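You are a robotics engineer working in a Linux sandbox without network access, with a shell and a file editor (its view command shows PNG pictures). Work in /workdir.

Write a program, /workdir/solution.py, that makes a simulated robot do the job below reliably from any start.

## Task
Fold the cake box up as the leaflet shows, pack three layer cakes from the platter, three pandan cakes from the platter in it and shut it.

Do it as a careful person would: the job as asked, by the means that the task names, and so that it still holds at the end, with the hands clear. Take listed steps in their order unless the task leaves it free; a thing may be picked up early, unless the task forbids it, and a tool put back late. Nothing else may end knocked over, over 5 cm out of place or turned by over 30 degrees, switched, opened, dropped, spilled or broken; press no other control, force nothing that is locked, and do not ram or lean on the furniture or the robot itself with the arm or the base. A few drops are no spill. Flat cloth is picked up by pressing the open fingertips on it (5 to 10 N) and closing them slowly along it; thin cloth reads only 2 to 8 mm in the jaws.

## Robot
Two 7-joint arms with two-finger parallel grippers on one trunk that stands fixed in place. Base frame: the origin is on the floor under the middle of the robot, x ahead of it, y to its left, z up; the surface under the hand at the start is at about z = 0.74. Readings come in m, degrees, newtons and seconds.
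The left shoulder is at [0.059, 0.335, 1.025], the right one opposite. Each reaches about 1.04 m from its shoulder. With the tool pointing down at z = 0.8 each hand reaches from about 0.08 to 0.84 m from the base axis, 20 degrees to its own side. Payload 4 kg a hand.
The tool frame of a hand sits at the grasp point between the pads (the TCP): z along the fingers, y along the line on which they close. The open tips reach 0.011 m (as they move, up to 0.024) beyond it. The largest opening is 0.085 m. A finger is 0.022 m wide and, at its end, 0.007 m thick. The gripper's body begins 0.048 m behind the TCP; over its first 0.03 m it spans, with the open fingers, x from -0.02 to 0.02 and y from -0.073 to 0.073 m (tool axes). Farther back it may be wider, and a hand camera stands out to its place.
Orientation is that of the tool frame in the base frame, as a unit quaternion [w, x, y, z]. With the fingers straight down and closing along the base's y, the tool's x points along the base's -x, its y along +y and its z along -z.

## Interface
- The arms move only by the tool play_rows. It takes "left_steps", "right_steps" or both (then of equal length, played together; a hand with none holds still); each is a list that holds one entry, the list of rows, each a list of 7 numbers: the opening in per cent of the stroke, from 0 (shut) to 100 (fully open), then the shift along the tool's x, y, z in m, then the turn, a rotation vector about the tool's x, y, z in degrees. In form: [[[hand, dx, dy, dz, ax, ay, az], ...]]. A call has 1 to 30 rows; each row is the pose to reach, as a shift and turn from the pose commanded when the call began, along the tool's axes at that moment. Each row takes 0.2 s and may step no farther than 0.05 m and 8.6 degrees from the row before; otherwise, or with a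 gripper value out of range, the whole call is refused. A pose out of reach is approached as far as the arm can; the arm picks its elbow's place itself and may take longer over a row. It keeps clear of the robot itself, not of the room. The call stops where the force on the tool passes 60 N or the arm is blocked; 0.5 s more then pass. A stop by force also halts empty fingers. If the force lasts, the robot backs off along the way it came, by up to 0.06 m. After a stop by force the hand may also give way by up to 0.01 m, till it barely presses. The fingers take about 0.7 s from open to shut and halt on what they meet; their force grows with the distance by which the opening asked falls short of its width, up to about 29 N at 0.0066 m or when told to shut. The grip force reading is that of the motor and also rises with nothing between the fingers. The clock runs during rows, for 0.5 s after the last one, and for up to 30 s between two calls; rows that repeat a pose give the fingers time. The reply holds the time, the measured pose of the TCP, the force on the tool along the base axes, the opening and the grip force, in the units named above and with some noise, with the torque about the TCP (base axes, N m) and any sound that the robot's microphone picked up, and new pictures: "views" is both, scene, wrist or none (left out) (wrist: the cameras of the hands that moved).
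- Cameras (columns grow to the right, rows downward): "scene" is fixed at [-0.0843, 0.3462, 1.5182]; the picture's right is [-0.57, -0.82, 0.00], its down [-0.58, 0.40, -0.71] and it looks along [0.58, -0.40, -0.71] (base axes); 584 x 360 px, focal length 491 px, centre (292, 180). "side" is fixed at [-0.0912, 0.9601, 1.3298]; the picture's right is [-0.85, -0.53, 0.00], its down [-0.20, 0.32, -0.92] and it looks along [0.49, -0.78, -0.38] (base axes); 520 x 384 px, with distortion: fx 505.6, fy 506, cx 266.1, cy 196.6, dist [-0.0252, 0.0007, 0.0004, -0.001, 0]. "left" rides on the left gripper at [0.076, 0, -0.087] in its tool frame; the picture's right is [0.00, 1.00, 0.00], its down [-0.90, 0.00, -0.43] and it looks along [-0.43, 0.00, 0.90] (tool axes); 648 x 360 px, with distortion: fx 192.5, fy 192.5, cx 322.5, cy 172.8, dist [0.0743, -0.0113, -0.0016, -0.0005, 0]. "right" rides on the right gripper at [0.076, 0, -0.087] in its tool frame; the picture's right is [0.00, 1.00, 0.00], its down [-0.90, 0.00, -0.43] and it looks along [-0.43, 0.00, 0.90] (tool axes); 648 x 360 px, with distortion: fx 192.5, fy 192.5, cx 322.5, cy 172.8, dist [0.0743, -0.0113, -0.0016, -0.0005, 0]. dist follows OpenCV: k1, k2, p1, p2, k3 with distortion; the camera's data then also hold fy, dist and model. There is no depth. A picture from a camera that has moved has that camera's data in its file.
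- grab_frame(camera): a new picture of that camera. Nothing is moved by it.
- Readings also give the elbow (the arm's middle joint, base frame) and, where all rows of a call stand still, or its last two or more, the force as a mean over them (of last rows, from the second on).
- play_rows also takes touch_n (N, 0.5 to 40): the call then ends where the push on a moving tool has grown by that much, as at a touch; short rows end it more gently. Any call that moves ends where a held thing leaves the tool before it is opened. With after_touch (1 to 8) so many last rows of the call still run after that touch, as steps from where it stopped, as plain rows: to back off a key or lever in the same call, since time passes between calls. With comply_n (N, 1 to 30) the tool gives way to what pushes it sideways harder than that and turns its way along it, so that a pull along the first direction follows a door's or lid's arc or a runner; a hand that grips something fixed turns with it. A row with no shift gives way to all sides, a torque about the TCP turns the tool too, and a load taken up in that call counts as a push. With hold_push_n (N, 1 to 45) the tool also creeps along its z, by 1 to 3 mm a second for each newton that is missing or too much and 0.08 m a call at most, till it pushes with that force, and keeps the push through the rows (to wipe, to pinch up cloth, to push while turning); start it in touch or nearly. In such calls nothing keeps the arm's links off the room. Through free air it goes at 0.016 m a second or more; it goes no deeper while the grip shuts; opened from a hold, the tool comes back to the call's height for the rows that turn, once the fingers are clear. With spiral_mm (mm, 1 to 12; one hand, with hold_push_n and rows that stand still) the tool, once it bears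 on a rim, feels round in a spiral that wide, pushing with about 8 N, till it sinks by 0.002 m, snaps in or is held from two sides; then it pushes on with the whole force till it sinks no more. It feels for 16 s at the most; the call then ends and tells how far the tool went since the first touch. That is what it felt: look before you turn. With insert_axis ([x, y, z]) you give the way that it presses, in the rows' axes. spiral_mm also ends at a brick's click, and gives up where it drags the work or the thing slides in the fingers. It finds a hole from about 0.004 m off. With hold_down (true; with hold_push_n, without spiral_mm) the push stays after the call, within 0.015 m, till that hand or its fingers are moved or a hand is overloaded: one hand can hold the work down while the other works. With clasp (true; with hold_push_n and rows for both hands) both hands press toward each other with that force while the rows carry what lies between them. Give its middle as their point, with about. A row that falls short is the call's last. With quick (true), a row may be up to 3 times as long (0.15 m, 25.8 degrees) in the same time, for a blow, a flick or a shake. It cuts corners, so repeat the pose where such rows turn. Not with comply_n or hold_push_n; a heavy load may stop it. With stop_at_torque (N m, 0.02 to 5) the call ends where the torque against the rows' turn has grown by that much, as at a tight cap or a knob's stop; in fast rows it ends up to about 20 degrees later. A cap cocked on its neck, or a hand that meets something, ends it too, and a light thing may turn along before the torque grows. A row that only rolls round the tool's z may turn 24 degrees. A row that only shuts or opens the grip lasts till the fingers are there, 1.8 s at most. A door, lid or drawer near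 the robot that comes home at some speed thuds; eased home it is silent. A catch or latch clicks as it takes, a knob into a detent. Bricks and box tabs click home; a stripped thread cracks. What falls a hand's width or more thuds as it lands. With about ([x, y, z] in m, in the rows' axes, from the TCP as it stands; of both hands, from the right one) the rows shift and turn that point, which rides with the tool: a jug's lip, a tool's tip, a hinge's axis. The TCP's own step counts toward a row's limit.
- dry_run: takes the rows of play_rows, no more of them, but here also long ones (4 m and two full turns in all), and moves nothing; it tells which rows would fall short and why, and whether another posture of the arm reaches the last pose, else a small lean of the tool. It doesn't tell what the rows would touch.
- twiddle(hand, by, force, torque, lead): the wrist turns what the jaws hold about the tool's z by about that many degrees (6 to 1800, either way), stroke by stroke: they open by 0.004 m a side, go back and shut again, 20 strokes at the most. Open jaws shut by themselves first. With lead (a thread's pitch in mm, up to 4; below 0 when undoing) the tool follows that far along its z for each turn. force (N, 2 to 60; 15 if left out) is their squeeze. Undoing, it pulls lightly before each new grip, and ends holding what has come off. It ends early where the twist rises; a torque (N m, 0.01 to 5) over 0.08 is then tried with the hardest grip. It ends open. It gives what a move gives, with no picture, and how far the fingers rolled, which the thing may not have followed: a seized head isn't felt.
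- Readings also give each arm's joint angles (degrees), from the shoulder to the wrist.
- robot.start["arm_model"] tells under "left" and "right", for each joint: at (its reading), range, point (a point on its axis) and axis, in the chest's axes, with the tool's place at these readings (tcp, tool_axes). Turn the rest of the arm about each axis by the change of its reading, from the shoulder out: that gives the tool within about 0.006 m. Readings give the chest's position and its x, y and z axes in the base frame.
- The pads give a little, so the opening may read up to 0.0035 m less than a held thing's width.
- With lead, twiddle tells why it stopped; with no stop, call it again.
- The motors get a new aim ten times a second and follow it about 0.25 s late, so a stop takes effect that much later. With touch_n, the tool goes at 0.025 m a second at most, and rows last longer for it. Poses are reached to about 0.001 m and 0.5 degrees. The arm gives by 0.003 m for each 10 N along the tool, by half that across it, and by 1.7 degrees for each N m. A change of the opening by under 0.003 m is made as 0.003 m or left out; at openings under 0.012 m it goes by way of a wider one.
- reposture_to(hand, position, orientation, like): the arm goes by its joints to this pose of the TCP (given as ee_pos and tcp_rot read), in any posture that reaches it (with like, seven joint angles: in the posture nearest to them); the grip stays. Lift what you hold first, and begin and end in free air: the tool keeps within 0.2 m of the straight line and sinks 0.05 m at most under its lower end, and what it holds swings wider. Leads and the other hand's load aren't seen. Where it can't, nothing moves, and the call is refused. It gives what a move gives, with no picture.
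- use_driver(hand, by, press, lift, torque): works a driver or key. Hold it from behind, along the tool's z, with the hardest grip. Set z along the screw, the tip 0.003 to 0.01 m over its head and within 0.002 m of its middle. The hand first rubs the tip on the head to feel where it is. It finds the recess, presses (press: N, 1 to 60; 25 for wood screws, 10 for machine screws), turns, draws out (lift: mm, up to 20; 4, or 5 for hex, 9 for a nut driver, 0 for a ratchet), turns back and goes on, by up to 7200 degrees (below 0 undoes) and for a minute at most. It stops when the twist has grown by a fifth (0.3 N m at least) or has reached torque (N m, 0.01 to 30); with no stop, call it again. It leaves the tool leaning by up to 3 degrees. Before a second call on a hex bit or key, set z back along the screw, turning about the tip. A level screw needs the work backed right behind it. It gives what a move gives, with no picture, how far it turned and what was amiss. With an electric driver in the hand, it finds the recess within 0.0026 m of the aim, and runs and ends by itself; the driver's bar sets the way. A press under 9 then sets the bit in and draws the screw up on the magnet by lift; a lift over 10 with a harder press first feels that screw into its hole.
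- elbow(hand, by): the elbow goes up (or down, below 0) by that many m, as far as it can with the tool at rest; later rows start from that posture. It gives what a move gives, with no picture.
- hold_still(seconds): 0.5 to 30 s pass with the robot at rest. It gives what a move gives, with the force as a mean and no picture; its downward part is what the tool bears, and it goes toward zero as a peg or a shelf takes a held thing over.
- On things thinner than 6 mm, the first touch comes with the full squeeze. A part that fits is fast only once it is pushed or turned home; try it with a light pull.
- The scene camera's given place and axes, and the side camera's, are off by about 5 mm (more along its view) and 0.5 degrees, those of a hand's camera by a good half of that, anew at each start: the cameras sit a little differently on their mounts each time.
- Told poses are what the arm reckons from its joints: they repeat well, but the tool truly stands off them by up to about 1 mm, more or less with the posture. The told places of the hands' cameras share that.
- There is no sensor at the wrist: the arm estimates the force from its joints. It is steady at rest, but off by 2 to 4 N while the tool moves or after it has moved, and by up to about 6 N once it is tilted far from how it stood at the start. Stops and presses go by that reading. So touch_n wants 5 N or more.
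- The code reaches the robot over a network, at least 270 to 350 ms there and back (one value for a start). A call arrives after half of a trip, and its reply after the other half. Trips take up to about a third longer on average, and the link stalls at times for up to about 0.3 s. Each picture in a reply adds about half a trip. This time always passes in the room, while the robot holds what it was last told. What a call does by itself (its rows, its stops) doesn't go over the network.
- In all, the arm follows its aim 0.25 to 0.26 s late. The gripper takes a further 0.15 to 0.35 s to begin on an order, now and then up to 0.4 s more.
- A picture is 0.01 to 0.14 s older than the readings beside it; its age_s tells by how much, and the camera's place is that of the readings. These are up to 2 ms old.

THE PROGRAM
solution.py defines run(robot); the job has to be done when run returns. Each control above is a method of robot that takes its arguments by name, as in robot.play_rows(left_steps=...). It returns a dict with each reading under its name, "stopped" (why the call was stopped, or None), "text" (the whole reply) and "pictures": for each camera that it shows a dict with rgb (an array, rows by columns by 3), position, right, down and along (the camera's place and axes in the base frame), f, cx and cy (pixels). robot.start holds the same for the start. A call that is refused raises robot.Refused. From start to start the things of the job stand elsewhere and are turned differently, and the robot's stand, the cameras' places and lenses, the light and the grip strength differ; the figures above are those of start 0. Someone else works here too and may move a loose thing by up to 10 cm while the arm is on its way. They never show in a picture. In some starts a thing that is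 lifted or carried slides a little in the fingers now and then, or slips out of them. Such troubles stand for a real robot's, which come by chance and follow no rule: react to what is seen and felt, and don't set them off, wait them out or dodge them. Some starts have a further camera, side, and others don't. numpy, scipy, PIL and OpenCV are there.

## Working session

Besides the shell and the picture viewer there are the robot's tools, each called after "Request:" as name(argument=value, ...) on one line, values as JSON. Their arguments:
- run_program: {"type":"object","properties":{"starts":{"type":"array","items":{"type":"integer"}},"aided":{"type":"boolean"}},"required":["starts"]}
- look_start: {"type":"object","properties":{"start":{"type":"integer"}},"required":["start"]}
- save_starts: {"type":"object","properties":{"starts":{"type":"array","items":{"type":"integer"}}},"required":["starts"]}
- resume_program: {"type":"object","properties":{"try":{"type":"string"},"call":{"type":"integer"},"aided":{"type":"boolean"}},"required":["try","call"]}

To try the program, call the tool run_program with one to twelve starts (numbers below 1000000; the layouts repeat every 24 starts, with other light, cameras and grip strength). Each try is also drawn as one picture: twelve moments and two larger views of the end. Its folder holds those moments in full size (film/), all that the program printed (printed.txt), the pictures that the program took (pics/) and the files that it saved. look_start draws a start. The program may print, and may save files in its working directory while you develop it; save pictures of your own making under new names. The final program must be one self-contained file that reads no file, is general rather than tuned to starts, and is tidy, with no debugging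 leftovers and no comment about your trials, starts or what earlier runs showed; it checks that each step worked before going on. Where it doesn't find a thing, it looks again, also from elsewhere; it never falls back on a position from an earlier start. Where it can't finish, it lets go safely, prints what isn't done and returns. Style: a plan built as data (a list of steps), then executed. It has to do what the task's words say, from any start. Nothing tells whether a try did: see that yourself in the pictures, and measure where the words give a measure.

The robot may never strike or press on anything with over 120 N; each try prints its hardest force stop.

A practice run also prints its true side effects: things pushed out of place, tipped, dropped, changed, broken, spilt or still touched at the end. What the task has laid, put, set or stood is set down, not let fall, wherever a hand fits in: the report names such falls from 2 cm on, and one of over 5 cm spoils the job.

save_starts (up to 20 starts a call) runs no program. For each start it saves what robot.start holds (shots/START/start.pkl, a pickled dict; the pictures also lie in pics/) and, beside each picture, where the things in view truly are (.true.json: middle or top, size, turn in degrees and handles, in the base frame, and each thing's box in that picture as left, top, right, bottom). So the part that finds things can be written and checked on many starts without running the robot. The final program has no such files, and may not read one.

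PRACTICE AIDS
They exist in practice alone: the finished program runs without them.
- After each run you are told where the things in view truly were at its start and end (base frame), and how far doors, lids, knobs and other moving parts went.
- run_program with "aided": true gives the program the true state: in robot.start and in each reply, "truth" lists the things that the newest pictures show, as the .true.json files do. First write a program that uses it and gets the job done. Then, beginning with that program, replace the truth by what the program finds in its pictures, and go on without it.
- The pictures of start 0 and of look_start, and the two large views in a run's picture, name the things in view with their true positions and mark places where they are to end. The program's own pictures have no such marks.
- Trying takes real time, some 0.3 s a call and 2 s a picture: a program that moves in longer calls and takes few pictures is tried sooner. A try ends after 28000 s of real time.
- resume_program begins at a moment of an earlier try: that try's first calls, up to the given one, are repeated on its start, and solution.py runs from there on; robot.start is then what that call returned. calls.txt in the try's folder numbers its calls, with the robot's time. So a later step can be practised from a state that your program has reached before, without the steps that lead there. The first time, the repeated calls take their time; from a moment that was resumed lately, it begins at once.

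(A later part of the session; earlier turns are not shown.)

```bash
cd /workdir && c(){ sed -E 's/\(-?[0-9] -?[0-9] 1 -?[0-9] t0\)//; s/array//; s/ +/ /g; s/the commanded pose.*//' | cut -c1-130; }; sed -n '/^387 TRY/,/^397 /p;/^406 TRY/,/^415 /p' runs/074_start0/log.txt | c; sed -n '/^462 TRY/,/^472 /p' runs/074_start2/log.txt | c; echo; grep -h "close_on:1106" runs/074_*/log.txt | c | awk '{print $0}' | grep -oE "w[0-9.]+ g[0-9.]+( stopped in row [0-9])?" | sort | uniq -c | sort -k2 | awk '{printf "%s%s/%s%s ", ($1>1?$1"x":""),$2,$3,($4?"S"$7:"")}'
```

```text
387 TRY 0
388 go_over:1083 
389 go_over:1084 
390 cake moved by 0.9 fit 0.57 room 28
391 close_on:1104 cake[ -1. -2. -53.] t0 w44.4 g0.0 
392 close_on:1105 cake[ -0. -2. -25.] t0 w44.4 g0.0 
393 close_on:1106 cake[ 1. -2. -22.] t0 w28.1 g0.0 stopped in row 5 (left hand): the held thing left the tool; 
394 close_on:1106 cake[ 1. -2. -22.] t0 w28.1 g0.0 
395 pack_cake:1181 cake[ 0. -2. -83.] t0 w28.1 g0.1 
398 view_above:1442 
401 view_above:1442 
402 LOST layer (42, 30, 22) 0 yaw 100 fit 0.98 at [ -66. -216.] room 28 ('err', ([ 2., 1., -15.]), 'tilt', 0)
406 look q0.29 shift 0 0.0 l-65,-218:0.73 l-53,1:0.58 p66,-129:0.73 p-3,-138:0.57 p-72,-147:0.46
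406 TRY 1
406 TRY 1
407 go_over:1083 
407 go_over:1083 
408 go_over:1084 
408 go_over:1084 
409 cake moved by 1.3 fit 0.49 room 28
409 cake moved by 1.3 fit 0.49 room 28
410 close_on:1104 cake[ 0. -3. -53.] t0 w44.4 g0.0 
410 close_on:1104 cake[ 0. -3. -53.] t0 w44.4 g0.0 
411 close_on:1105 cake[ -0. -3. -24.] t0 w44.4 g0.0 
411 close_on:1105 cake[ -0. -3. -24.] t0 w44.4 g0.0 
412 close_on:1106 cake[ 1. -2. -23.] t0 w28.4 g0.2 
412 close_on:1106 cake[ 1. -2. -23.] t0 w28.4 g0.2 
413 pack_cake:1181 cake[ 1. -3. -84.] t0 w28.4 g0.1 
413 pack_cake:1181 cake[ 1. -3. -84.] t0 w28.4 g0.1 
416 view_above:1442 
416 view_above:1442 
419 view_above:1442 
419 view_above:1442 
420 LOST layer (42, 30, 22) 0 yaw 100 fit 0.98 at [ -65. -217.] room 28 ('err', ([ 1., 1., -15.]), 'tilt', 0)
420 LOST layer (42, 30, 22) 0 yaw 100 fit 0.98 at [ -65. -217.] room 28 ('err', ([ 1., 1., -15.]), 'tilt', 0)
424 look q0.29 shift 0 0.0 l-65,-218:0.73 l-53,1:0.59 p67,-129:0.77 p-3,-138:0.55 p-72,-147:0.44
424 look q0.29 shift 0 0.0 l-65,-218:0.73 l-53,1:0.59 p67,-129:0.77 p-3,-138:0.55 p-72,-147:0.44
424 TRY 2
424 TRY 2
425 go_over:1083 
425 go_over:1083 
426 go_over:1084 
426 go_over:1084 
427 cake moved by 1.2 fit 0.53 room 28
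427 cake moved by 1.2 fit 0.53 room 28
428 close_on:1104 cake[ 1. -2. -52.] t0 w44.4 g0.1 
428 close_on:1104 cake[ 1. -2. -52.] t0 w44.4 g0.1 
429 close_on:1105 cake[ 0. -2. -24.] t0 w44.4 g0.0 
429 close_on:1105 cake[ 0. -2. -24.] t0 w44.4 g0.0 
430 close_on:1106 cake[ 0. -2. -23.] t0 w28.4 g0.1 
430 close_on:1106 cake[ 0. -2. -23.] t0 w28.4 g0.1 
431 pack_cake:1181 cake[ 1. -3. -83.] t0 w28.4 g0.1 
431 pack_cake:1181 cake[ 1. -3. -83.] t0 w28.4 g0.1 
434 view_above:1442 
434 view_above:1442 
437 view_above:1442 
437 view_above:1442 
438 LOST layer (42, 30, 22) 0 yaw 100 fit 0.98 at [ -66. -217.] room 28 ('err', ([ 3., 1., -15.]), 'tilt', 0)
438 LOST layer (42, 30, 22) 0 yaw 100 fit 0.98 at [ -66. -217.] room 28 ('err', ([ 3., 1., -15.]), 'tilt', 0)
442 look q0.29 shift 0 0.0 l-65,-218:0.73 l-53,1:0.59 p66,-129:0.74 p-3,-138:0.58 p-72,-147:0.43
442 look q0.29 shift 0 0.0 l-65,-218:0.73 l-53,1:0.59 p66,-129:0.74 p-3,-138:0.58 p-72,-147:0.43
442 TRY 3
442 TRY 3
443 go_over:1083 
443 go_over:1083 
444 go_over:1084 
444 go_over:1084 
445 cake moved by 1.0 fit 0.50 room 28
445 cake moved by 1.0 fit 0.50 room 28
446 close_on:1104 cake[ -1. -2. -52.] t0 w44.1 g0.0 
446 close_on:1104 cake[ -1. -2. -52.] t0 w44.1 g0.0 
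447 close_on:1105 cake[ -1. -2. -24.] t0 w44.1 g0.2 
447 close_on:1105 cake[ -1. -2. -24.] t0 w44.1 g0.2 
448 close_on:1106 cake[ 1. -2. -22.] t0 w28.1 g0.1 
448 close_on:1106 cake[ 1. -2. -22.] t0 w28.1 g0.1 
449 pack_cake:1181 cake[ 0. -2. -83.] t0 w28.1 g0.0 
449 pack_cake:1181 cake[ 0. -2. -83.] t0 w28.1 g0.0 
452 view_above:1442 l-3,-4,-1 
452 view_above:1442 l-3,-4,-1 
455 view_above:1442 
455 view_above:1442 
456 LOST layer (42, 30, 22) 0 yaw 100 fit 0.98 at [ -67. -218.] room 28 ('err', ([ 3., 2., -15.]), 'tilt', 0)
456 LOST layer (42, 30, 22) 0 yaw 100 fit 0.98 at [ -67. -218.] room 28 ('err', ([ 3., 2., -15.]), 'tilt', 0)
460 look q0.29 shift 0 0.0 l-66,-218:0.73 l-53,1:0.58 p67,-129:0.77 p-3,-138:0.58 p-72,-147:0.44
460 look q0.29 shift 0 0.0 l-66,-218:0.73 l-53,1:0.58 p67,-129:0.77 p-3,-138:0.58 p-72,-147:0.44
460 TRY 4
460 TRY 4
461 go_over:1083 
461 go_over:1083 
462 go_over:1084 
462 go_over:1084 
463 cake moved by 0.6 fit 0.50 room 28
463 cake moved by 0.6 fit 0.50 room 28
464 close_on:1104 cake[ -1. -2. -53.] t0 w43.5 g0.1 
464 close_on:1104 cake[ -1. -2. -53.] t0 w43.5 g0.1 
465 close_on:1105 cake[ -1. -2. -25.] t0 w43.5 g0.1 
465 close_on:1105 cake[ -1. -2. -25.] t0 w43.5 g0.1 
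466 close_on:1106 cake[ 0. -2. -23.] t0 w28.7 g0.0 
466 close_on:1106 cake[ 0. -2. -23.] t0 w28.7 g0.0 
467 pack_cake:1181 cake[ 0. -2. -84.] t0 w28.7 g0.1 
467 pack_cake:1181 cake[ 0. -2. -84.] t0 w28.7 g0.1 
470 view_above:1442 
470 view_above:1442 
473 view_above:1442 
473 view_above:1442 
474 LOST layer (42, 30, 22) 0 yaw 100 fit 0.98 at [ -68. -218.] room 28 ('err', ([ 3., 2., -15.]), 'tilt', 0)
474 LOST layer (42, 30, 22) 0 yaw 100 fit 0.98 at [ -68. -218.] room 28 ('err', ([ 3., 2., -15.]), 'tilt', 0)
478 look q0.28 shift 0 0.0 l-67,-218:0.72 l-53,1:0.60 p66,-129:0.80 p-3,-138:0.57 p-72,-148:0.41
478 look q0.28 shift 0 0.0 l-67,-218:0.72 l-53,1:0.60 p66,-129:0.80 p-3,-138:0.57 p-72,-148:0.41
 -> False 0.435 -0.002 178.7 RS=90 LS=89 RFE=90 LFE=93 RBE=90 LBE=89 FW=91 TOP=90 IW=180 BW=35 RW=89 LW=91 FL=65 elb [ 0.19 -0.3 1
 -> False 0.435 -0.002 178.7 RS=90 LS=89 RFE=90 LFE=93 RBE=90 LBE=89 FW=91 TOP=90 IW=180 BW=35 RW=89 LW=91 FL=65 elb [ 0.19 -0.3 1
462 TRY 0
463 go_over:1083 
464 go_over:1084 
465 cake moved by 2.7 fit 0.57 room 28
466 close_on:1104 cake[ -2. -0. -52.] t0 w44.8 g0.1 
467 close_on:1105 cake[ -1. -0. -24.] t0 w44.5 g0.0 
468 close_on:1106 cake[ -0. -0. -22.] t0 w28.8 g0.1 stopped in row 5 (left hand): the held thing left the tool; 
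469 close_on:1106 cake[ -0. -0. -22.] t0 w28.8 g0.0 
470 pack_cake:1181 cake[ -1. 0. -84.] t0 w28.8 g0.0 
473 view_above:1442 
476 view_above:1442 
477 LOST layer (42, 30, 22) 0 yaw 100 fit 0.98 at [ -98. -142.] room 28 ('err', ([ 3., 1., -15.]), 'tilt', 0)
481 look q0.32 shift 0 0.0 l1,-0:0.60 l-52,-0:0.50 l-94,-141:0.43 p48,-200:0.72 p-21,-205:0.62 p-90,-210:0.48
481 TRY 1
482 go_over:1083 
483 go_over:1084 
484 cake moved by 2.2 fit 0.54 room 28
485 close_on:1104 cake[ -1. -0. -53.] t0 w44.8 g0.0 
486 close_on:1105 cake[ -1. -1. -24.] t0 w44.8 g0.0 
487 close_on:1106 cake[ -1. -1. -22.] t0 w28.8 g0.1 
488 pack_cake:1181 cake[ -1. -0. -83.] t0 w28.8 g0.1 
491 view_above:1442 
494 view_above:1442 
495 LOST layer (42, 30, 22) 0 yaw 100 fit 0.99 at [ -98. -142.] room 28 ('err', ([ 3., 1., -15.]), 'tilt', 0)
499 look q0.32 shift 0 0.0 l1,-0:0.61 l-51,-0:0.48 l-95,-141:0.42 p48,-200:0.67 p-21,-205:0.61 p-90,-210:0.51
499 TRY 2
500 go_over:1083 
501 go_over:1084 
502 cake moved by 2.6 fit 0.53 room 28
503 close_on:1104 cake[ -2. -1. -53.] t0 w44.5 g0.0 
504 close_on:1105 cake[ -2. -0. -24.] t0 w44.5 g0.1 
505 close_on:1106 cake[ -1. -1. -22.] t0 w28.5 g0.0 
506 pack_cake:1181 cake[ -1. -1. -83.] t0 w28.5 g0.1 
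509 view_above:1442 
512 view_above:1442 
513 LOST layer (42, 30, 22) 0 yaw 104 fit 0.99 at [ -99. -142.] room 28 ('err', ([ 3., 1., -15.]), 'tilt', 0)
517 look q0.32 shift 0 0.0 l1,0:0.63 l-52,-0:0.48 l-96,-141:0.39 p49,-200:0.68 p-20,-205:0.62 p-90,-210:0.45
517 TRY 3
518 go_over:1083 
519 go_over:1084 
520 cake moved by 2.0 fit 0.54 room 28
521 close_on:1104 cake[ -2. -0. -52.] t0 w44.5 g0.0 
522 close_on:1105 cake[ -1. -1. -24.] t0 w44.5 g0.0 
523 close_on:1106 cake[ 0. 1. -22.] t0 w28.5 g0.0 
524 pack_cake:1181 cake[ -1. -1. -83.] t0 w28.5 g0.0 
527 view_above:1442 
530 view_above:1442 
531 LOST layer (42, 30, 22) 0 yaw 104 fit 0.99 at [-100. -143.] room 28 ('err', ([ 3., 1., -15.]), 'tilt', 0)
535 look q0.32 shift 0 0.0 l1,0:0.64 l-52,-0:0.49 p49,-200:0.66 p-21,-205:0.61 p-90,-210:0.45 l-100,-143:0.99
535 TRY 4
536 go_over:1083 
537 go_over:1084 
538 cake moved by 1.7 fit 0.52 room 28
539 close_on:1104 cake[ -1. -1. -52.] t0 w43.5 g0.1 
540 close_on:1105 cake[ -1. -1. -25.] t0 w43.5 g0.0 
541 close_on:1106 cake[ -0. -0. -22.] t0 w28.8 g0.1 
542 pack_cake:1181 cake[ -2. 0. -83.] t0 w28.8 g0.0 
545 view_above:1442 
548 view_above:1442 
549 LOST layer (42, 30, 22) 0 yaw 104 fit 0.98 at [-100. -142.] room 28 ('err', ([ 3., -0., -15.]), 'tilt', 0)
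553 look q0.31 shift 0 0.0 l0,0:0.63 l-51,0:0.49 l-97,-141:0.40 p48,-200:0.68 p-20,-205:0.60 p-90,-210:0.44
 -> False 0.436 -0.026 180.0 RS=88 LS=90 RFE=91 LFE=92 RBE=91 LBE=89 FW=90 TOP=90 IW=180 BW=35 RW=89 LW=93 FL=63 elb [ 0.18 -0.31 

w26.9/g2.4S5 w26.9/g4.0 w27.1/g2.8 w27.1/g3.1 w27.1/g3.2 w27.2/g2.5 2xw27.2/g2.6 3xw27.2/g3.0 w27.2/g3.3 w27.3/g2.6 w27.3/g3.6 w27.5/g2.8 w27.6/g3.1 w27.6/g3.9 w28.1/g0.0 w28.1/g0.0S5 w28.1/g0.1 w28.1/g0.4 w28.1/g0.7 w28.3/g0.8 2xw28.3/g1.0 w28.3/g1.2 2xw28.3/g1.5 w28.3/g1.7 w28.3/g1.8 w28.4/g0.0S5 w28.4/g0.1 w28.4/g0.2 w28.4/g0.4 w28.4/g1.1 w28.4/g1.2 w28.4/g1.4 w28.4/g1.7 w28.4/g1.8 2xw28.5/g0.0 w28.5/g0.1S5 w28.5/g0.6 3xw28.5/g0.8 w28.5/g1.2 w28.5/g1.3 w28.5/g1.4 w28.5/g1.5 2xw28.5/g1.7 2xw28.5/g1.8 w28.5/g4.0 w28.7/g0.0 w28.7/g0.7S5 2xw28.7/g1.0 2xw28.7/g1.1 2xw28.7/g1.3 w28.7/g1.5S5 w28.7/g1.7 w28.7/g1.7S5 w28.7/g1.9 w28.8/g0.0 3xw28.8/g0.1 3xw28.8/g0.1S5 w28.8/g0.2 w28.8/g0.3 w28.8/g0.9 w28.8/g1.0 2xw28.8/g1.2 w28.8/g1.4 w28.8/g1.5 w28.8/g1.6S5 2xw28.8/g1.7 w28.8/g2.4 w28.9/g1.1 w28.9/g1.4 w28.9/g2.7S5 w28.9/g2.9 w29.6/g2.8 w29.6/g3.1 w36.4/g2.5 w36.5/g2.0 w37.1/g1.9 w37.1/g2.4 w37.2/g2.5 w37.2/g2.7 w37.2/g3.0 w37.4/g0.7 w37.5/g0.8 w37.5/g1.8 w37.5/g2.5 w37.6/g0.1 w37.6/g0.8 w37.6/g0.9 w37.6/g1.0S5 w37.6/g1.1 w37.6/g1.2 w37.6/g1.4S5 w37.6/g1.8S5 2xw37.7/g1.3 w37.7/g1.4 w37.7/g1.4S5 w37.7/g1.6S5 w37.8/g0.1S5 w37.8/g0.2 w37.8/g0.3S5 w37.8/g0.6 w37.8/g0.8 w37.8/g0.9 w37.8/g1.1 w37.8/g1.1S5 w37.8/g1.2 2xw37.8/g1.3 w37.8/g1.4 2xw37.8/g1.5 2xw37.8/g1.5S5 w37.8/g1.6S5 w37.9/g0.4 w37.9/g1.1 w37.9/g1.3 w37.9/g1.4 2xw37.9/g1.5 w38.0/g0.1S5 w38.0/g0.2S5 w38.0/g0.7 w38.0/g0.7S5 3xw38.0/g0.8 2xw38.0/g0.9 2xw38.0/g1.0 w38.0/g1.1 w38.0/g1.2S5 w38.0/g1.3S5 w38.0/g1.4S5 w38.0/g1.6S5 w38.0/g1.8S5 w38.0/g1.9 w38.0/g2.1 2xw38.1/g0.4 w38.1/g0.6 w38.1/g1.0S5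 w38.1/g1.1 w38.1/g1.2S5 2xw38.1/g1.3 w38.1/g1.7 w38.1/g1.7S5 w38.1/g1.8S5 w38.1/g2.2S5 w38.2/g1.5 w38.2/g1.6 w38.3/g1.4 w38.3/g2.2 w38.3/g2.3 w38.3/g2.6 2xw38.4/g0.3 w38.4/g1.4S5 w38.4/g1.6 w40.2/g0.0S5 w40.3/g1.0 2xw40.3/g1.4 w40.4/g1.1 w40.6/g1.2 w40.6/g1.6S5 w40.7/g1.5S5 w40.9/g1.2 w41.2/g1.7 w47.2/g0.4S5 
```

```bash
cd /workdir; wc -l src/*.py; cat src/c_steps.py
```

```text
  303 src/a_base.py
  157 src/b_cakes.py
   55 src/b_eyes.py
  275 src/b_model.py
   35 src/b_truth.py
  475 src/c_steps.py
  315 src/d_plan.py
   89 src/z_dev.py
 1704 total


# ---------------------------------------------------------------- working on the box

FLAT_PLACE = (0.435, -0.16)
NEAR_WING_X, LID_WORK_X = 0.478, 0.44
CARRYING_HEIGHT = 74
SQUEEZE = {'layer': 1.8, 'pandan': 2.5}

Seat = namedtuple('Seat', 'kind x y turn')
SEATS = [Seat('layer', -52, 2, 0), Seat('layer', 0, 2, 0), Seat('layer', 52, 2, 0),
         Seat('pandan', -31, 44, 90), Seat('pandan', 31, 44, 90), Seat('pandan', 0, -39, 90)]

Edge = namedtuple('Edge', 'panel hinge out length hand cam force hold fold_hold fold_to')
RIGHT_SIDE = Edge('right side', (91.5, -20), (1, 0), 49, 'left', (1, 0), 19, (0, -20), (-40, -20), 165)
LEFT_SIDE = Edge('left side', (-91.5, -20), (-1, 0), 49, 'right', (-1, 0), 19, (5, -20), (45, -20), 165)
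INNER_WALL = Edge('inner wall', (0, -129), (0, -1), 49, 'left', (0, 1), 15, (0, 15), None, None)
FRONT_WALL = Edge('front wall', (0, -76.5), (0, -1), 57.5, 'left', (0, 1), 18, (0, 15), None, None)
RIGHT_WING = Edge('right wing', (87.3, 201), (1, 0), 41.2, 'right', (-1, 0), 18, (-22, 182), (-66, 168), 172)
LEFT_WING = Edge('left wing', (-87.3, 201), (-1, 0), 41.2, 'right', (-1, 0), 18, (12, 182), (50, 172), 172)
FLAP = Edge('flap', (0, 268), (0, 1), 39, 'right', (0, 1), 23, (0, 160), (0, 155), 130)


def other(hand):
    return HANDS[1 - HANDS.index(hand)]


def holding(box, hand, at, z=3, force=0, along=(0, 0), lean=28):
    """Shut fingers that press the card on the table, the hand leaning toward its own arm."""
    end = 1 if hand == 'right' else -1
    short = max(0, stretch(hand, box.pose((*at, 3), (0, end * lean))) - 0.705) * 1000
    tilt = np.clip((short - 24) / 3, 0, 16), end * (lean + min(short / 4, 6))
    return box.poke((*at, z), (0, 0, -1), tilt, (0, 1), (*along, -force))


def pinching(box, z, width, x=0):
    """The left hand astride the finished front wall."""
    return box.pose((x, -73, z), (x / 4, 0), (1, 0), width)


def slide_blank(job, attempt):
    """Drag the flat blank under both hands to where both arms can work on it."""
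    arms, goal = job.arms, job.flat_place()
    flat = job.angles['front wall'] + job.angles['inner wall'] < 12

    def fingers(box, z, force=0):
        return dict(left=box.pose((0, -105, z), (0, -12), (1, 0), push=(0, 0, -force)) if flat
                    else floor_hold(box, 'left', z + 4, force),
                    right=box.pose((0, 160, z), (0, 12), (-1, 0), push=(0, 0, -force)))
    box = job.approach(lambda box: fingers(box, 65))
    arms.go(feel=True, **fingers(box, 10))
    arms.go(step=4, **fingers(box, 4, 10))
    arms.go(step=20, spin=4, **fingers(goal, 4, 10))
    arms.go(**fingers(goal, 30))
    job.box = goal


def edge_pose(box, edge, reach, z, force=0, down=0, lean=0):
    """The flank of the open fingers at reach from a panel's crease, pushing toward it."""
    out = np.array(edge.out, float)
    return box.pose((*(edge.hinge + out * reach), z), out * lean, edge.cam, 38, (-11 * np.sign(out @ edge.cam), 0),
                    (*(-out * force), -down))


def edge_arc(box, edge, angle, force, below):
    """The same, on the free edge of a panel that stands at angle."""
    return edge_pose(box, edge, edge.length * cos(angle) - force / 20, edge.length * sin(angle) - below, force)


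def raise_edge(edge, job, attempt):
    """Start the fold of a flat panel: one hand holds the blank, the other pushes the cut edge up."""
    arms, hand, holder = job.arms, edge.hand, other(edge.hand)
    length, force = edge.length, edge.force + 3 * attempt
    box = job.approach(lambda box: {hand: edge_pose(box, edge, length + 8, 65), holder: holding(box, holder, edge.hold, 65)})
    arms.go(feel=True, **{hand: edge_pose(box, edge, length + 8, 10), holder: holding(box, holder, edge.hold, 10)})
    arms.go(step=4, **{hand: edge_pose(box, edge, length + 8, -1), holder: holding(box, holder, edge.hold)})
    grip = arms.tip(holder)
    arms.go(step=5, **{holder: holding(box, holder, edge.hold, force=20)})
    try:
        arms.bear(holder, np.array([0, 0, -42.0]), keep=True)
    except Trouble:
        arms.go(step=5, **{holder: holding(box, holder, edge.hold, force=42)})

    def moved():
        return Frame(*(box.origin + arms.tip(holder) - grip)[:2], box.yaw)
    arms.go(step=4, **{hand: [edge_pose(moved(), edge, length, -1), edge_arc(moved(), edge, 0, force, 1)]})
    arms.bear(hand, box.R @ [*(-force * np.array(edge.out)), 0], rise=18)
    arms.go(step=5, **{hand: [edge_arc(moved(), edge, 15, 4, 1), edge_pose(moved(), edge, length + 10, 10)]})
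    arms.settle(hand)
    at = moved()
    arms.go(step=4, **{hand: [edge_pose(at, edge, length + 10, -1), edge_pose(at, edge, length, -1),
                              edge_arc(at, edge, 8, force - 2, 6), edge_arc(at, edge, 25, force - 2, 6),
                              edge_arc(at, edge, 40, force * 0.6, 7), edge_arc(at, edge, 55, force * 0.45, 8)]})
    arms.go(step=10, **{hand: edge_pose(at, edge, length + 6, 25)})
    job.box = moved()
    arms.go(step=10, **{holder: holding(job.box, holder, edge.hold, 15)})
    arms.settle(holder)


def fold_edge(edge, job, attempt):
    """Fold a raised panel far over, so that it springs back to about a right angle."""
    arms, hand, holder = job.arms, edge.hand, other(edge.hand)
    box = job.approach(lambda box: {hand: edge_pose(box, edge, edge.length + 6, 65),
                                    holder: holding(box, holder, edge.fold_hold, 65)})
    radius = edge.length - 10

    def hold(force=0):
        return holding(box, holder, edge.fold_hold, force=28, along=np.array(edge.out) * force)

    def over(angle, down=0):
        return edge_pose(box, edge, radius * cos(angle) + 1.5 * sin(angle), 1.5 + radius * sin(angle) - 1.5 * cos(angle),
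                         6 * sin(angle), down, np.clip((angle - 90) / 3, 0, 12) * (angle < 145))
    arms.go(feel=True, **{hand: edge_pose(box, edge, edge.length + 6, 10), holder: holding(box, holder, edge.fold_hold, 10)})
    arms.go(step=5, **{hand: edge_arc(box, edge, 20, 0, 10), holder: hold()})
    arms.go(step=6, **{hand: [edge_arc(box, edge, 40, 6, 10), edge_arc(box, edge, 55, 8, 10), edge_arc(box, edge, 75, 6, 10),
                              over(90), over(105), over(118), over(min(edge.fold_to, 135))], holder: hold(3)})
    if edge.fold_to > 135:
        arms.go(step=5, **{hand: [over(150), over(162)] + [over(edge.fold_to, 14)] * 3, holder: hold()})
    arms.go(step=12, **{hand: [over(a) for a in (150, 120, 100) if a < edge.fold_to]
                        + [edge_pose(box, edge, 22, edge.length - 8)]})
    arms.go(step=10, **{holder: holding(box, holder, edge.fold_hold, 10)})


def floor_hold(box, hand, z=7.4, force=0):
    """Both open fingers on the floor, the hand leaning toward its own arm."""
    end = 1 if hand == 'right' else -1
    return box.pose((0, end * 23, z), (0, end * 25), (0, 1), 60, push=(0, 0, -force))


def fold_ear(side, end, job, attempt):
    """Sweep an ear round with one finger, then squeeze it flat against its side wall."""
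    arms, hand = job.arms, 'right' if end > 0 else 'left'
    holder = other(hand)

    def finger(box, x, y, z, width):
        return box.pose((side * (x + width / 2), end * y, z), (-side * np.clip((x - 105) / 5, 0, 7), end * 15), (0, -end), width)

    def sweeping(angle):
        normal = np.array([cos(angle), sin(angle)])
        x, y = np.array([94 - 36 * sin(angle), 73 + 36 * cos(angle)]) + normal * (1.5 + np.abs(normal) @ [6, 10])
        return finger(box, x + 6, y - 4, 20, np.clip(angle * 0.8, 0, 55))
    box = job.approach(lambda box: {hand: finger(box, 143, 78, 68, 0), holder: floor_hold(box, holder, 75)})
    arms.go(feel=True, **{hand: finger(box, 143, 78, 20, 0), holder: floor_hold(box, holder, 15)})
    arms.go(step=4, **{holder: floor_hold(box, holder, force=24)})
    arms.go(step=8, **{hand: [sweeping(a) for a in (-40, -20, 0, 20, 40, 60, 80, 100, 120, 135)]})
    arms.go(step=8, **{hand: [finger(box, 70, 38, 20, 35)] * 2 + [finger(box, 75, 36, 20, 22)] * 2
                       + [finger(box, 80, 36, 20, 13)] * 3})
    arms.go(step=12, **{hand: [finger(box, 72, 36, 20, 24)] * 2 + [finger(box, 60, 36, 20, 36)] * 2
                        + [finger(box, 44, 36, 20, 50)] * 3 + [finger(box, 44, 40, 45, 50), finger(box, 50, 50, 75, 55)]})
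    arms.go(step=8, **{holder: floor_hold(box, holder, 15)})


def roll_front(job, attempt):
    """Crease the wall top by laying the inner wall over flat on the front wall."""
    arms = job.arms

    def behind(box, y, z, force=0):
        return box.poke((55, y, z), (0, 1, 0), (6, -16), (1, 0), (0, force, 0))

    def rolling(angle, radius, force):
        normal = np.array([0, sin(angle), cos(angle)])
        spot = np.array([55, -125.5, 1.5]) + 7 * np.array([0, -cos(angle * 0.4), sin(angle * 0.4)]) \
            + radius * np.array([0, -cos(angle), sin(angle)]) - 1.5 * normal
        return box.poke(spot, normal, (6, -16), (1, 0), normal * force)

    def wall_hold(box, z=3, force=0):
        return holding(box, 'right', (-5, -92), z, force, lean=12)
    box = job.approach(lambda box: dict(left=behind(box, -186, 65), right=wall_hold(box, 65)))
    arms.go(feel=True, left=behind(box, -186, 10), right=wall_hold(box, 10))
    arms.go(step=5, right=wall_hold(box, force=30))
    arms.go(step=6, left=[behind(box, -168, 12, 4), behind(box, -160, 20, 7), rolling(70, 30, 7), rolling(85, 32, 6),
                          rolling(100, 32, 6)])
    arms.go(step=12, left=behind(box, -165, 30))
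    arms.go(step=20, right=[wall_hold(box, 10), wall_hold(box, 60), floor_hold(box, 'right', 60), floor_hold(box, 'right', 15)])
    arms.go(step=5, right=floor_hold(box, 'right', force=30))
    arms.go(step=6, left=[rolling(85, 36, 3), rolling(105, 32, 6), rolling(125, 29, 6), rolling(145, 27, 7),
                          rolling(165, 26, 8)] + [rolling(184, 26, 16)] * 3)
    arms.go(step=12, left=[rolling(150, 30, 0), rolling(110, 34, 0), behind(box, -150, 35)])
    arms.go(step=8, right=floor_hold(box, 'right', 15))


def lock_front(job, attempt):
    """Turn the inner wall down between the jaws and press its tabs into their slots."""
    arms = job.arms

    def jaws(box, y, z, width, lean=0, force=0):
        return box.pose((40, y, z), (12, -lean), (1, 0), width, (0, width / 2), (0, force, 0))

    def top(z, force=0, lean=3):
        return box.pose((-60, -71, z), (-18, lean), (0, 1), push=(0, 0, -force))

    def hold(box, z, force=0):
        return box.pose((-15, 32, z), (-8, 22), (0, 1), push=(0, 0, -force))

    def behind(box, angle, back=0, force=0):
        return jaws(box, -78 - 56 * cos(angle) - back, max(8, 56 * sin(angle) - 8 - max(0, angle - 40) / 2), 85, 0, force)

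    def astride(width):
        return [jaws(box, -73.5 - width / 2, 20, width)] * 4
    start = min(job.angles['front wall'], 60)
    box = job.approach(lambda box: dict(left=raised(behind(box, start, 13), 70), right=hold(box, 70)))
    arms.go(feel=True, left=behind(box, start, 13), right=hold(box, 15))
    arms.go(step=5, right=hold(box, 8, 30))
    arms.go(step=6, left=[behind(box, a, 0, 4) for a in np.linspace(start, 65, 4)]
            + [jaws(box, -88, 38, 75, 10, 3), jaws(box, -79, 41, 72, 28, 4)])
    arms.go(left=[jaws(box, -79, 41, w, 28, 4) for w in (66, 60, 54, 48, 44, 44)])
    arms.go(step=4, spin=4, left=[jaws(box, -79, 38, 42, 14, 4), jaws(box, -79, 34, 40, 0, 4), jaws(box, -79, 29, 35, 0, 4),
                                  jaws(box, -79, 24, 29, 0, 4), jaws(box, -79, 21, 23, 0, 3), jaws(box, -78.5, 20, 18, 0, 2)])
    arms.go(left=[jaws(box, -76, 20, 10)] * 2 + astride(0))
    arms.go(step=25, right=[hold(box, 15), hold(box, 75), top(75), top(64)])
    arms.clicks = 0
    arms.go(step=5, right=top(55, 38))
    for width in (13, 0, 13, 0, 13):
        if arms.clicks < 2 or width:
            arms.go(left=astride(width))
        if arms.clicks >= 2 and width:
            break
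    arms.go(step=5, spin=4, right=[top(56, 5), top(54, 10, 16)] + [top(50, 42, 16)] * 3)
    arms.go(left=astride(36))
    arms.go(step=10, right=top(65, 0, 16))


def slide_tray(x, job, attempt):
    """Carry the tray along the table by its front wall, to x and up to the platter."""
    arms, goal = job.arms, job.tray_place(x)
    box = job.approach(lambda box: dict(left=pinching(box, 70, 45)))
    job.pinch(pinching(box, 22, 45))
    arms.go(step=15, spin=3, left=pinching(goal, 22, 0))
    arms.go(left=[pinching(goal, 22, 36)] * 4)
    job.box = goal


def lid_point(wall, lid, along, flap=0, down=0):
    """A point (y, z) on the outside of the lid or its flap, and the outward normal there."""
    slope = wall + lid
    normal = np.array([sin(slope + flap), -cos(slope + flap)])
    point = np.array([76.5 + 48.8 * cos(wall) + along * cos(slope) + down * cos(slope + flap),
                      1.5 + 48.8 * sin(wall) + along * sin(slope) + down * sin(slope + flap)])
    return point + 1.5 * normal, normal


def lift_lid(job, attempt):
    """Tip the tray so that a finger gets under the lid, and fold the back wall up."""
    arms = job.arms

    def tipped(angle, width=0):
        pose, Q, pivot = pinching(box, 22, width, 30), turn(box.R[:, 0], angle), box.point((0, -78, 0))
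        return Pose(pivot + Q @ (pose.p - pivot), Q @ pose.R, width)

    def under(box, wall, lid, lean, force=0, back=0):
        end, normal = lid_point(wall, lid, 144.2)
        way = np.array([sin(lean), cos(lean)] if wall + lid + lean < 90 else [cos(wall + lid), sin(wall + lid)])
        y, z = end - 16 * way
        return box.pose((-30, y + back, z), (0, lean), (0, 1), 0, (-11, 0), (0, *(-force * normal)))
    box = job.approach(lambda box: dict(left=pinching(box, 70, 45, 30), right=raised(under(box, 11, 0, 35, back=40), 50)))
    job.pinch(pinching(box, 22, 45, 30))
    arms.go(spin=3, left=tipped(14), right=under(box, 11, 0, 35, back=40))
    arms.go(step=15, right=under(box, 11, 0, 35))
    arms.go(spin=3, left=tipped(0))
    arms.go(step=15, right=[under(box, *a, 1.5) for a in ((20, 2, 35), (30, 4, 35), (42, 6, 35), (55, 8, 35), (68, 10, 28),
                                                          (80, 12, 20), (90, 14, 14))])
    arms.go(step=20, right=[under(box, *a) for a in ((75, 10, 20), (60, 8, 25), (45, 5, 25), (30, 0, 25))]
            + [under(box, 30, 0, 20, back=45), raised(under(box, 30, 0, 10, back=45), 110)])
    arms.go(left=[pinching(box, 22, 36, 30)] * 4)


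def cake_grip(at, z, width, lean=0):
    """The left hand over a place, its jaws closing along the place's y."""
    return at.pose((0, 0, z), (-lean, 0), width=width)


def grip_place(cake, obstacles):
    """The cake's place, turned so that the fingers have room and the wrist is at ease, and that room (mm)."""
    at = cake.at
    ease = np.degrees(np.arctan2(at.y - SHOULDER['left'][1], at.x - SHOULDER['left'][0])) - 80
    turns = range(0, 180, 180 if cake.kind == 'layer' else 15)
    places = [Frame(*at.point((4, 0, 0))[:2], at.yaw)] if cake.tilt % 180 \
        else [Frame(at.x, at.y, ease + wrap(at.yaw + a - ease, 180)) for a in turns]

    def room(place):
        x, y, _ = np.abs(place.local(obstacles)).T
        return min(28, y[x < (12 if cake.tilt else 17)].min(initial=np.inf) - cake.size[1] / 2)
    best = max(places, key=lambda place: room(place) - abs(place.yaw - ease) / 100)
    return best, room(best)


def hover_height(job, cake):
    return 62 if job.near_box(cake, 45) or cake.tilt else 45


def go_over(job, cake):
    at = grip_place(cake, job.obstacles(cake))[0]
    job.arms.travel(left=cake_grip(at, 100, cake.size[1] + 14))
    job.arms.go(left=cake_grip(at, hover_height(job, cake), cake.size[1] + 14))


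def hover_over(job, cake):
    """Go down to just above a cake, following it till it is seen to lie still."""
    for _ in range(6):
        go_over(job, cake)
        before, cake = cake, job.cake_near(cake)
        if cake.at.off(before.at)[0] < 4.5 and abs(wrap(cake.at.yaw - before.at.yaw, 180)) < 10:
            return cake
    raise Trouble(f'the {cake.kind} cake does not lie still')


def close_on(job, cake, z):
    """Go down round a cake till the fingertips are at z, grip it lightly, and give the jaws' place and opening.

    The jaws shut while the hand still sinks, as at rest they would follow up with a hard squeeze.
    """
    at, room = grip_place(cake, job.obstacles(cake))
    opening, grip = cake.size[1] + 2 * np.clip(room - 11, 3.5, 7), cake.size[1] - SQUEEZE[cake.kind]
    job.arms.go(left=cake_grip(at, hover_height(job, cake), opening))
    job.arms.go(feel=True, left=cake_grip(at, z + 2.5, grip)._replace(width=opening))
    job.arms.go(step=0.5, left=cake_grip(at, z, grip))
    return at, grip


def set_down(job, at, z, grip, lean=0):
    """Lower the cake in the jaws till the fingertips are at z, let go of it and rise."""
    arms = job.arms
    with suppress(Trouble):
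        arms.go(step=15, left=cake_grip(at, z, grip, lean))
    arms.go(left=arms.aim['left']._replace(width=grip + 7))
    arms.go(step=20, left=cake_grip(at, CARRYING_HEIGHT, grip + 7, lean))


def draw_clear(job, cake, press):
    """Draw a cake away from what stands next to it, with the shut fingers pressed so many mm on its top."""
    obstacles, start = job.box.local(job.obstacles(cake))[:, :2], job.box.local(cake.at.origin)[:2]
    way = max(ring(1, 24), key=lambda way: np.linalg.norm(obstacles - start - 20 * way, axis=1).min())

    def finger(along, z):
        return job.box.pose((*(start + along * way), z), cam=(0, 1))
    top = cake.size[2] + (CARD if job.near_box(cake, 0) else PLATTER_FLOOR * job.on_platter(cake))
    job.arms.travel(left=finger(6, 80))
    job.arms.go(feel=True, left=finger(6, top + 4))
    job.arms.go(step=3, left=[finger(6, top - press), finger(28, top - press), finger(28, top + 6)])
    job.arms.go(left=finger(28, 80))


def put_back(job, cake):
    """Take a cake to the platter; one that has toppled is tipped a quarter turn toward upright there."""
    depth, lean = {0: (9, 0), 73: (13, 50), 90: (cake.size[2] - 12, 50), 180: (2, 78)}[cake.tilt]
    goal, z = job.free_place(), PLATTER_FLOOR + depth
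    go_over(job, cake)
    at, grip = close_on(job, cake, z)
    job.arms.go(step=20, left=cake_grip(at, z + 61, grip))
    job.arms.go(step=35, left=[cake_grip(goal, z + 61, grip), cake_grip(goal, z + 45, grip, lean)])
    set_down(job, goal, PLATTER_FLOOR + 2 + depth * cos(lean) + (cake.size[0] / 2 + 4) * sin(lean), grip, lean)


def has_room(job, cake):
    return grip_place(cake, job.obstacles(cake))[1] >= (19 if job.near_box(cake, 45) else 14)


def recover_cake(job, kind):
    """Get a cake that has fallen to stand upright, where the fingers have room at it."""
    print(f'a {kind} cake has slipped out of the jaws')
    for attempt in range(6):
        cake = job.lost_cake(kind)
        if not cake.tilt:
            if has_room(job, cake):
                job.cakes.append(cake)
                return
            length, width, height = cake.size
            cake = cake._replace(at=Frame(cake.at.x, cake.at.y, cake.at.yaw + 90), size=(width, length, height))
        if has_room(job, cake):
            put_back(job, cake)
        else:
            draw_clear(job, cake, 1.8 + 0.4 * attempt)


def pack_cake(seat, job, attempt):
    """Take a cake with a light grip and set it down at its seat in the box."""
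    arms, z = job.arms, PLATTER_FLOOR + 9
    goal = Frame(*job.box.point((seat.x, seat.y, 0))[:2], job.box.yaw + seat.turn)
    if seat in job.filled:
        job.note_cakes(job.view_above(goal, 110))
        if job.taken(seat):
            return
        job.filled.remove(seat)
        job.cakes = [c for c in job.cakes if job.packed(c) or not job.near_box(c, 45)]
        return recover_cake(job, seat.kind)
    cake = hover_over(job, job.loose_cake(seat.kind))
    at, grip = close_on(job, cake, z)
    job.cakes.remove(cake)
    for place, step in ((at, 20), (goal, 35)):
        try:
            arms.go(step=step, left=cake_grip(place, CARRYING_HEIGHT, grip))
            held = job.holds(seat.kind, place)
            if held and place is goal:
                job.check_box(['left'])
        except Trouble:
            arms.go(step=35, left=cake_grip(at, CARRYING_HEIGHT, grip))
            set_down(job, at, z if job.holds(seat.kind, at) else z + 16, grip)
            raise
        if not held:
            return recover_cake(job, seat.kind)
    set_down(job, goal, 12.5, grip)
    job.filled.append(seat)


def backing(box, y, z, lean=40):
    """The left hand's open fingers outside the front wall."""
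    return box.pose((0, y, z), (0, -lean), (0, 1), 60, (11, 0))


def pressing(box, slope, lean, width=60, down=2, forward=0):
    """One finger of the right hand on the sloping lid, the other behind the back wall."""
    return box.pose((0, 27, 52 + 49.5 * np.tan(np.radians(slope))), (0, lean), (-1, 0), width, (0, -width / 2),
                    (0, -forward, -down))


def on_lid(box, z, force=0):
    """The left hand's open fingers on the front of the lid."""
    return box.pose((0, -52, z), (0, -15), (0, 1), 60, (-11, 0), (0, 0, -force))


def swing_lid(job):
    """Swing the lid over until its flap is about to meet the front wall."""
    arms = job.arms

    def swinging(box, wall, lid, along, lean, back=0):
        (y, z), normal = lid_point(wall, lid, along)
        return box.poke((0, y + back, z), (0, *-normal), (0, lean), (-1, 0), (0, *(-1.5 * normal)))

    def behind(box, back, up):
        pose = pressing(box, 25, 35)
        return pose._replace(p=pose.p + box.R @ (0, back, up) / 1000)
    creased = job.angles['back wall'] + job.angles['lid'] > 65
    box = job.approach(lambda box: dict(
        left=backing(box, -100, 90), right=behind(box, 135, 130) if creased else raised(swinging(box, 30, 0, 134, 25, 45), 110)))
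    if creased:
        arms.go(step=25, left=[backing(box, -100, 42), backing(box, -79, 42)], right=behind(box, 135, 5))
        arms.go(step=8, right=[behind(box, 20, 12), behind(box, 3, 12), behind(box, 0, 0)])
        return box
    arms.go(step=25, left=[backing(box, -100, 42), backing(box, -79, 42)],
            right=[swinging(box, 30, 0, 134, 25, 45), swinging(box, 30, 0, 134, 28, 10)])
    arms.go(step=12, right=[swinging(box, *a) for a in ((36, 0, 134, 30), (50, 4, 133, 30), (65, 9, 131, 28), (80, 12, 126, 25),
                                                        (89, 16, 118, 22), (90, 30, 104, 20), (90, 42, 90, 20),
                                                        (90, 54, 73, 20), (90, 65, 55, 20))])
    arms.go(right=[pressing(box, 25, 20, w) for w in (0, 13, 26, 38, 50, 60, 60)])
    return box


def tuck_lid(job, attempt):
    """The right hand brings the lid down while the left hand tucks the flap in behind the front wall."""
    arms = job.arms
    box = swing_lid(job)

    def tucking(slope, flap, down=26, force=6, out=0):
        point, normal = lid_point(88, 92 - slope, 142.7, flap, down)
        return box.pose((0, *(point + normal * out)), (0, -10), (0, 1), 60, (11, 0), (0, *(-normal * force)))
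    arms.go(step=20, right=pressing(box, 25, 35),
            left=[backing(box, -100, 50), backing(box, -100, 95, 25), tucking(25, 75, 26, 0, 15)])
    arms.go(step=5, left=tucking(25, 80, 26, 0))
    course = ((24, 92, 26), (22, 102, 26), (20, 111, 26), (16, 111, 26), (13, 107, 23), (10, 102, 17), (8, 97, 13))
    arms.go(step=4, left=[tucking(*a) for a in course], right=[pressing(box, a[0], 35, down=3, forward=4) for a in course])
    arms.go(step=5, left=backing(box, -90, 62, 10), right=pressing(box, 6, 35, down=4))
    arms.go(step=4, right=pressing(box, 1, 35, down=6))
    if arms.force('right')[2] > 16:
        raise Trouble('the flap has not gone in behind the front wall')
    arms.go(step=15, left=[backing(box, -90, 80, 10), on_lid(box, 80), on_lid(box, 64)])
    arms.go(step=4, left=[on_lid(box, 47.5, 3)] * 2)
    arms.go(step=10, right=box.pose((0, 34, 70), (0, 35), (-1, 0), 60, (0, -30)))
    arms.go(step=10, left=on_lid(box, 70))


def press_lid(job, attempt):
    """Press the tucked lid down till it is level with the walls."""
    box = job.approach(lambda box: dict(left=on_lid(box, 110)))
    job.arms.go(step=6, left=[on_lid(box, 47.5 - attempt, 3)] * 3)
    job.arms.go(step=10, left=on_lid(box, 70))
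```

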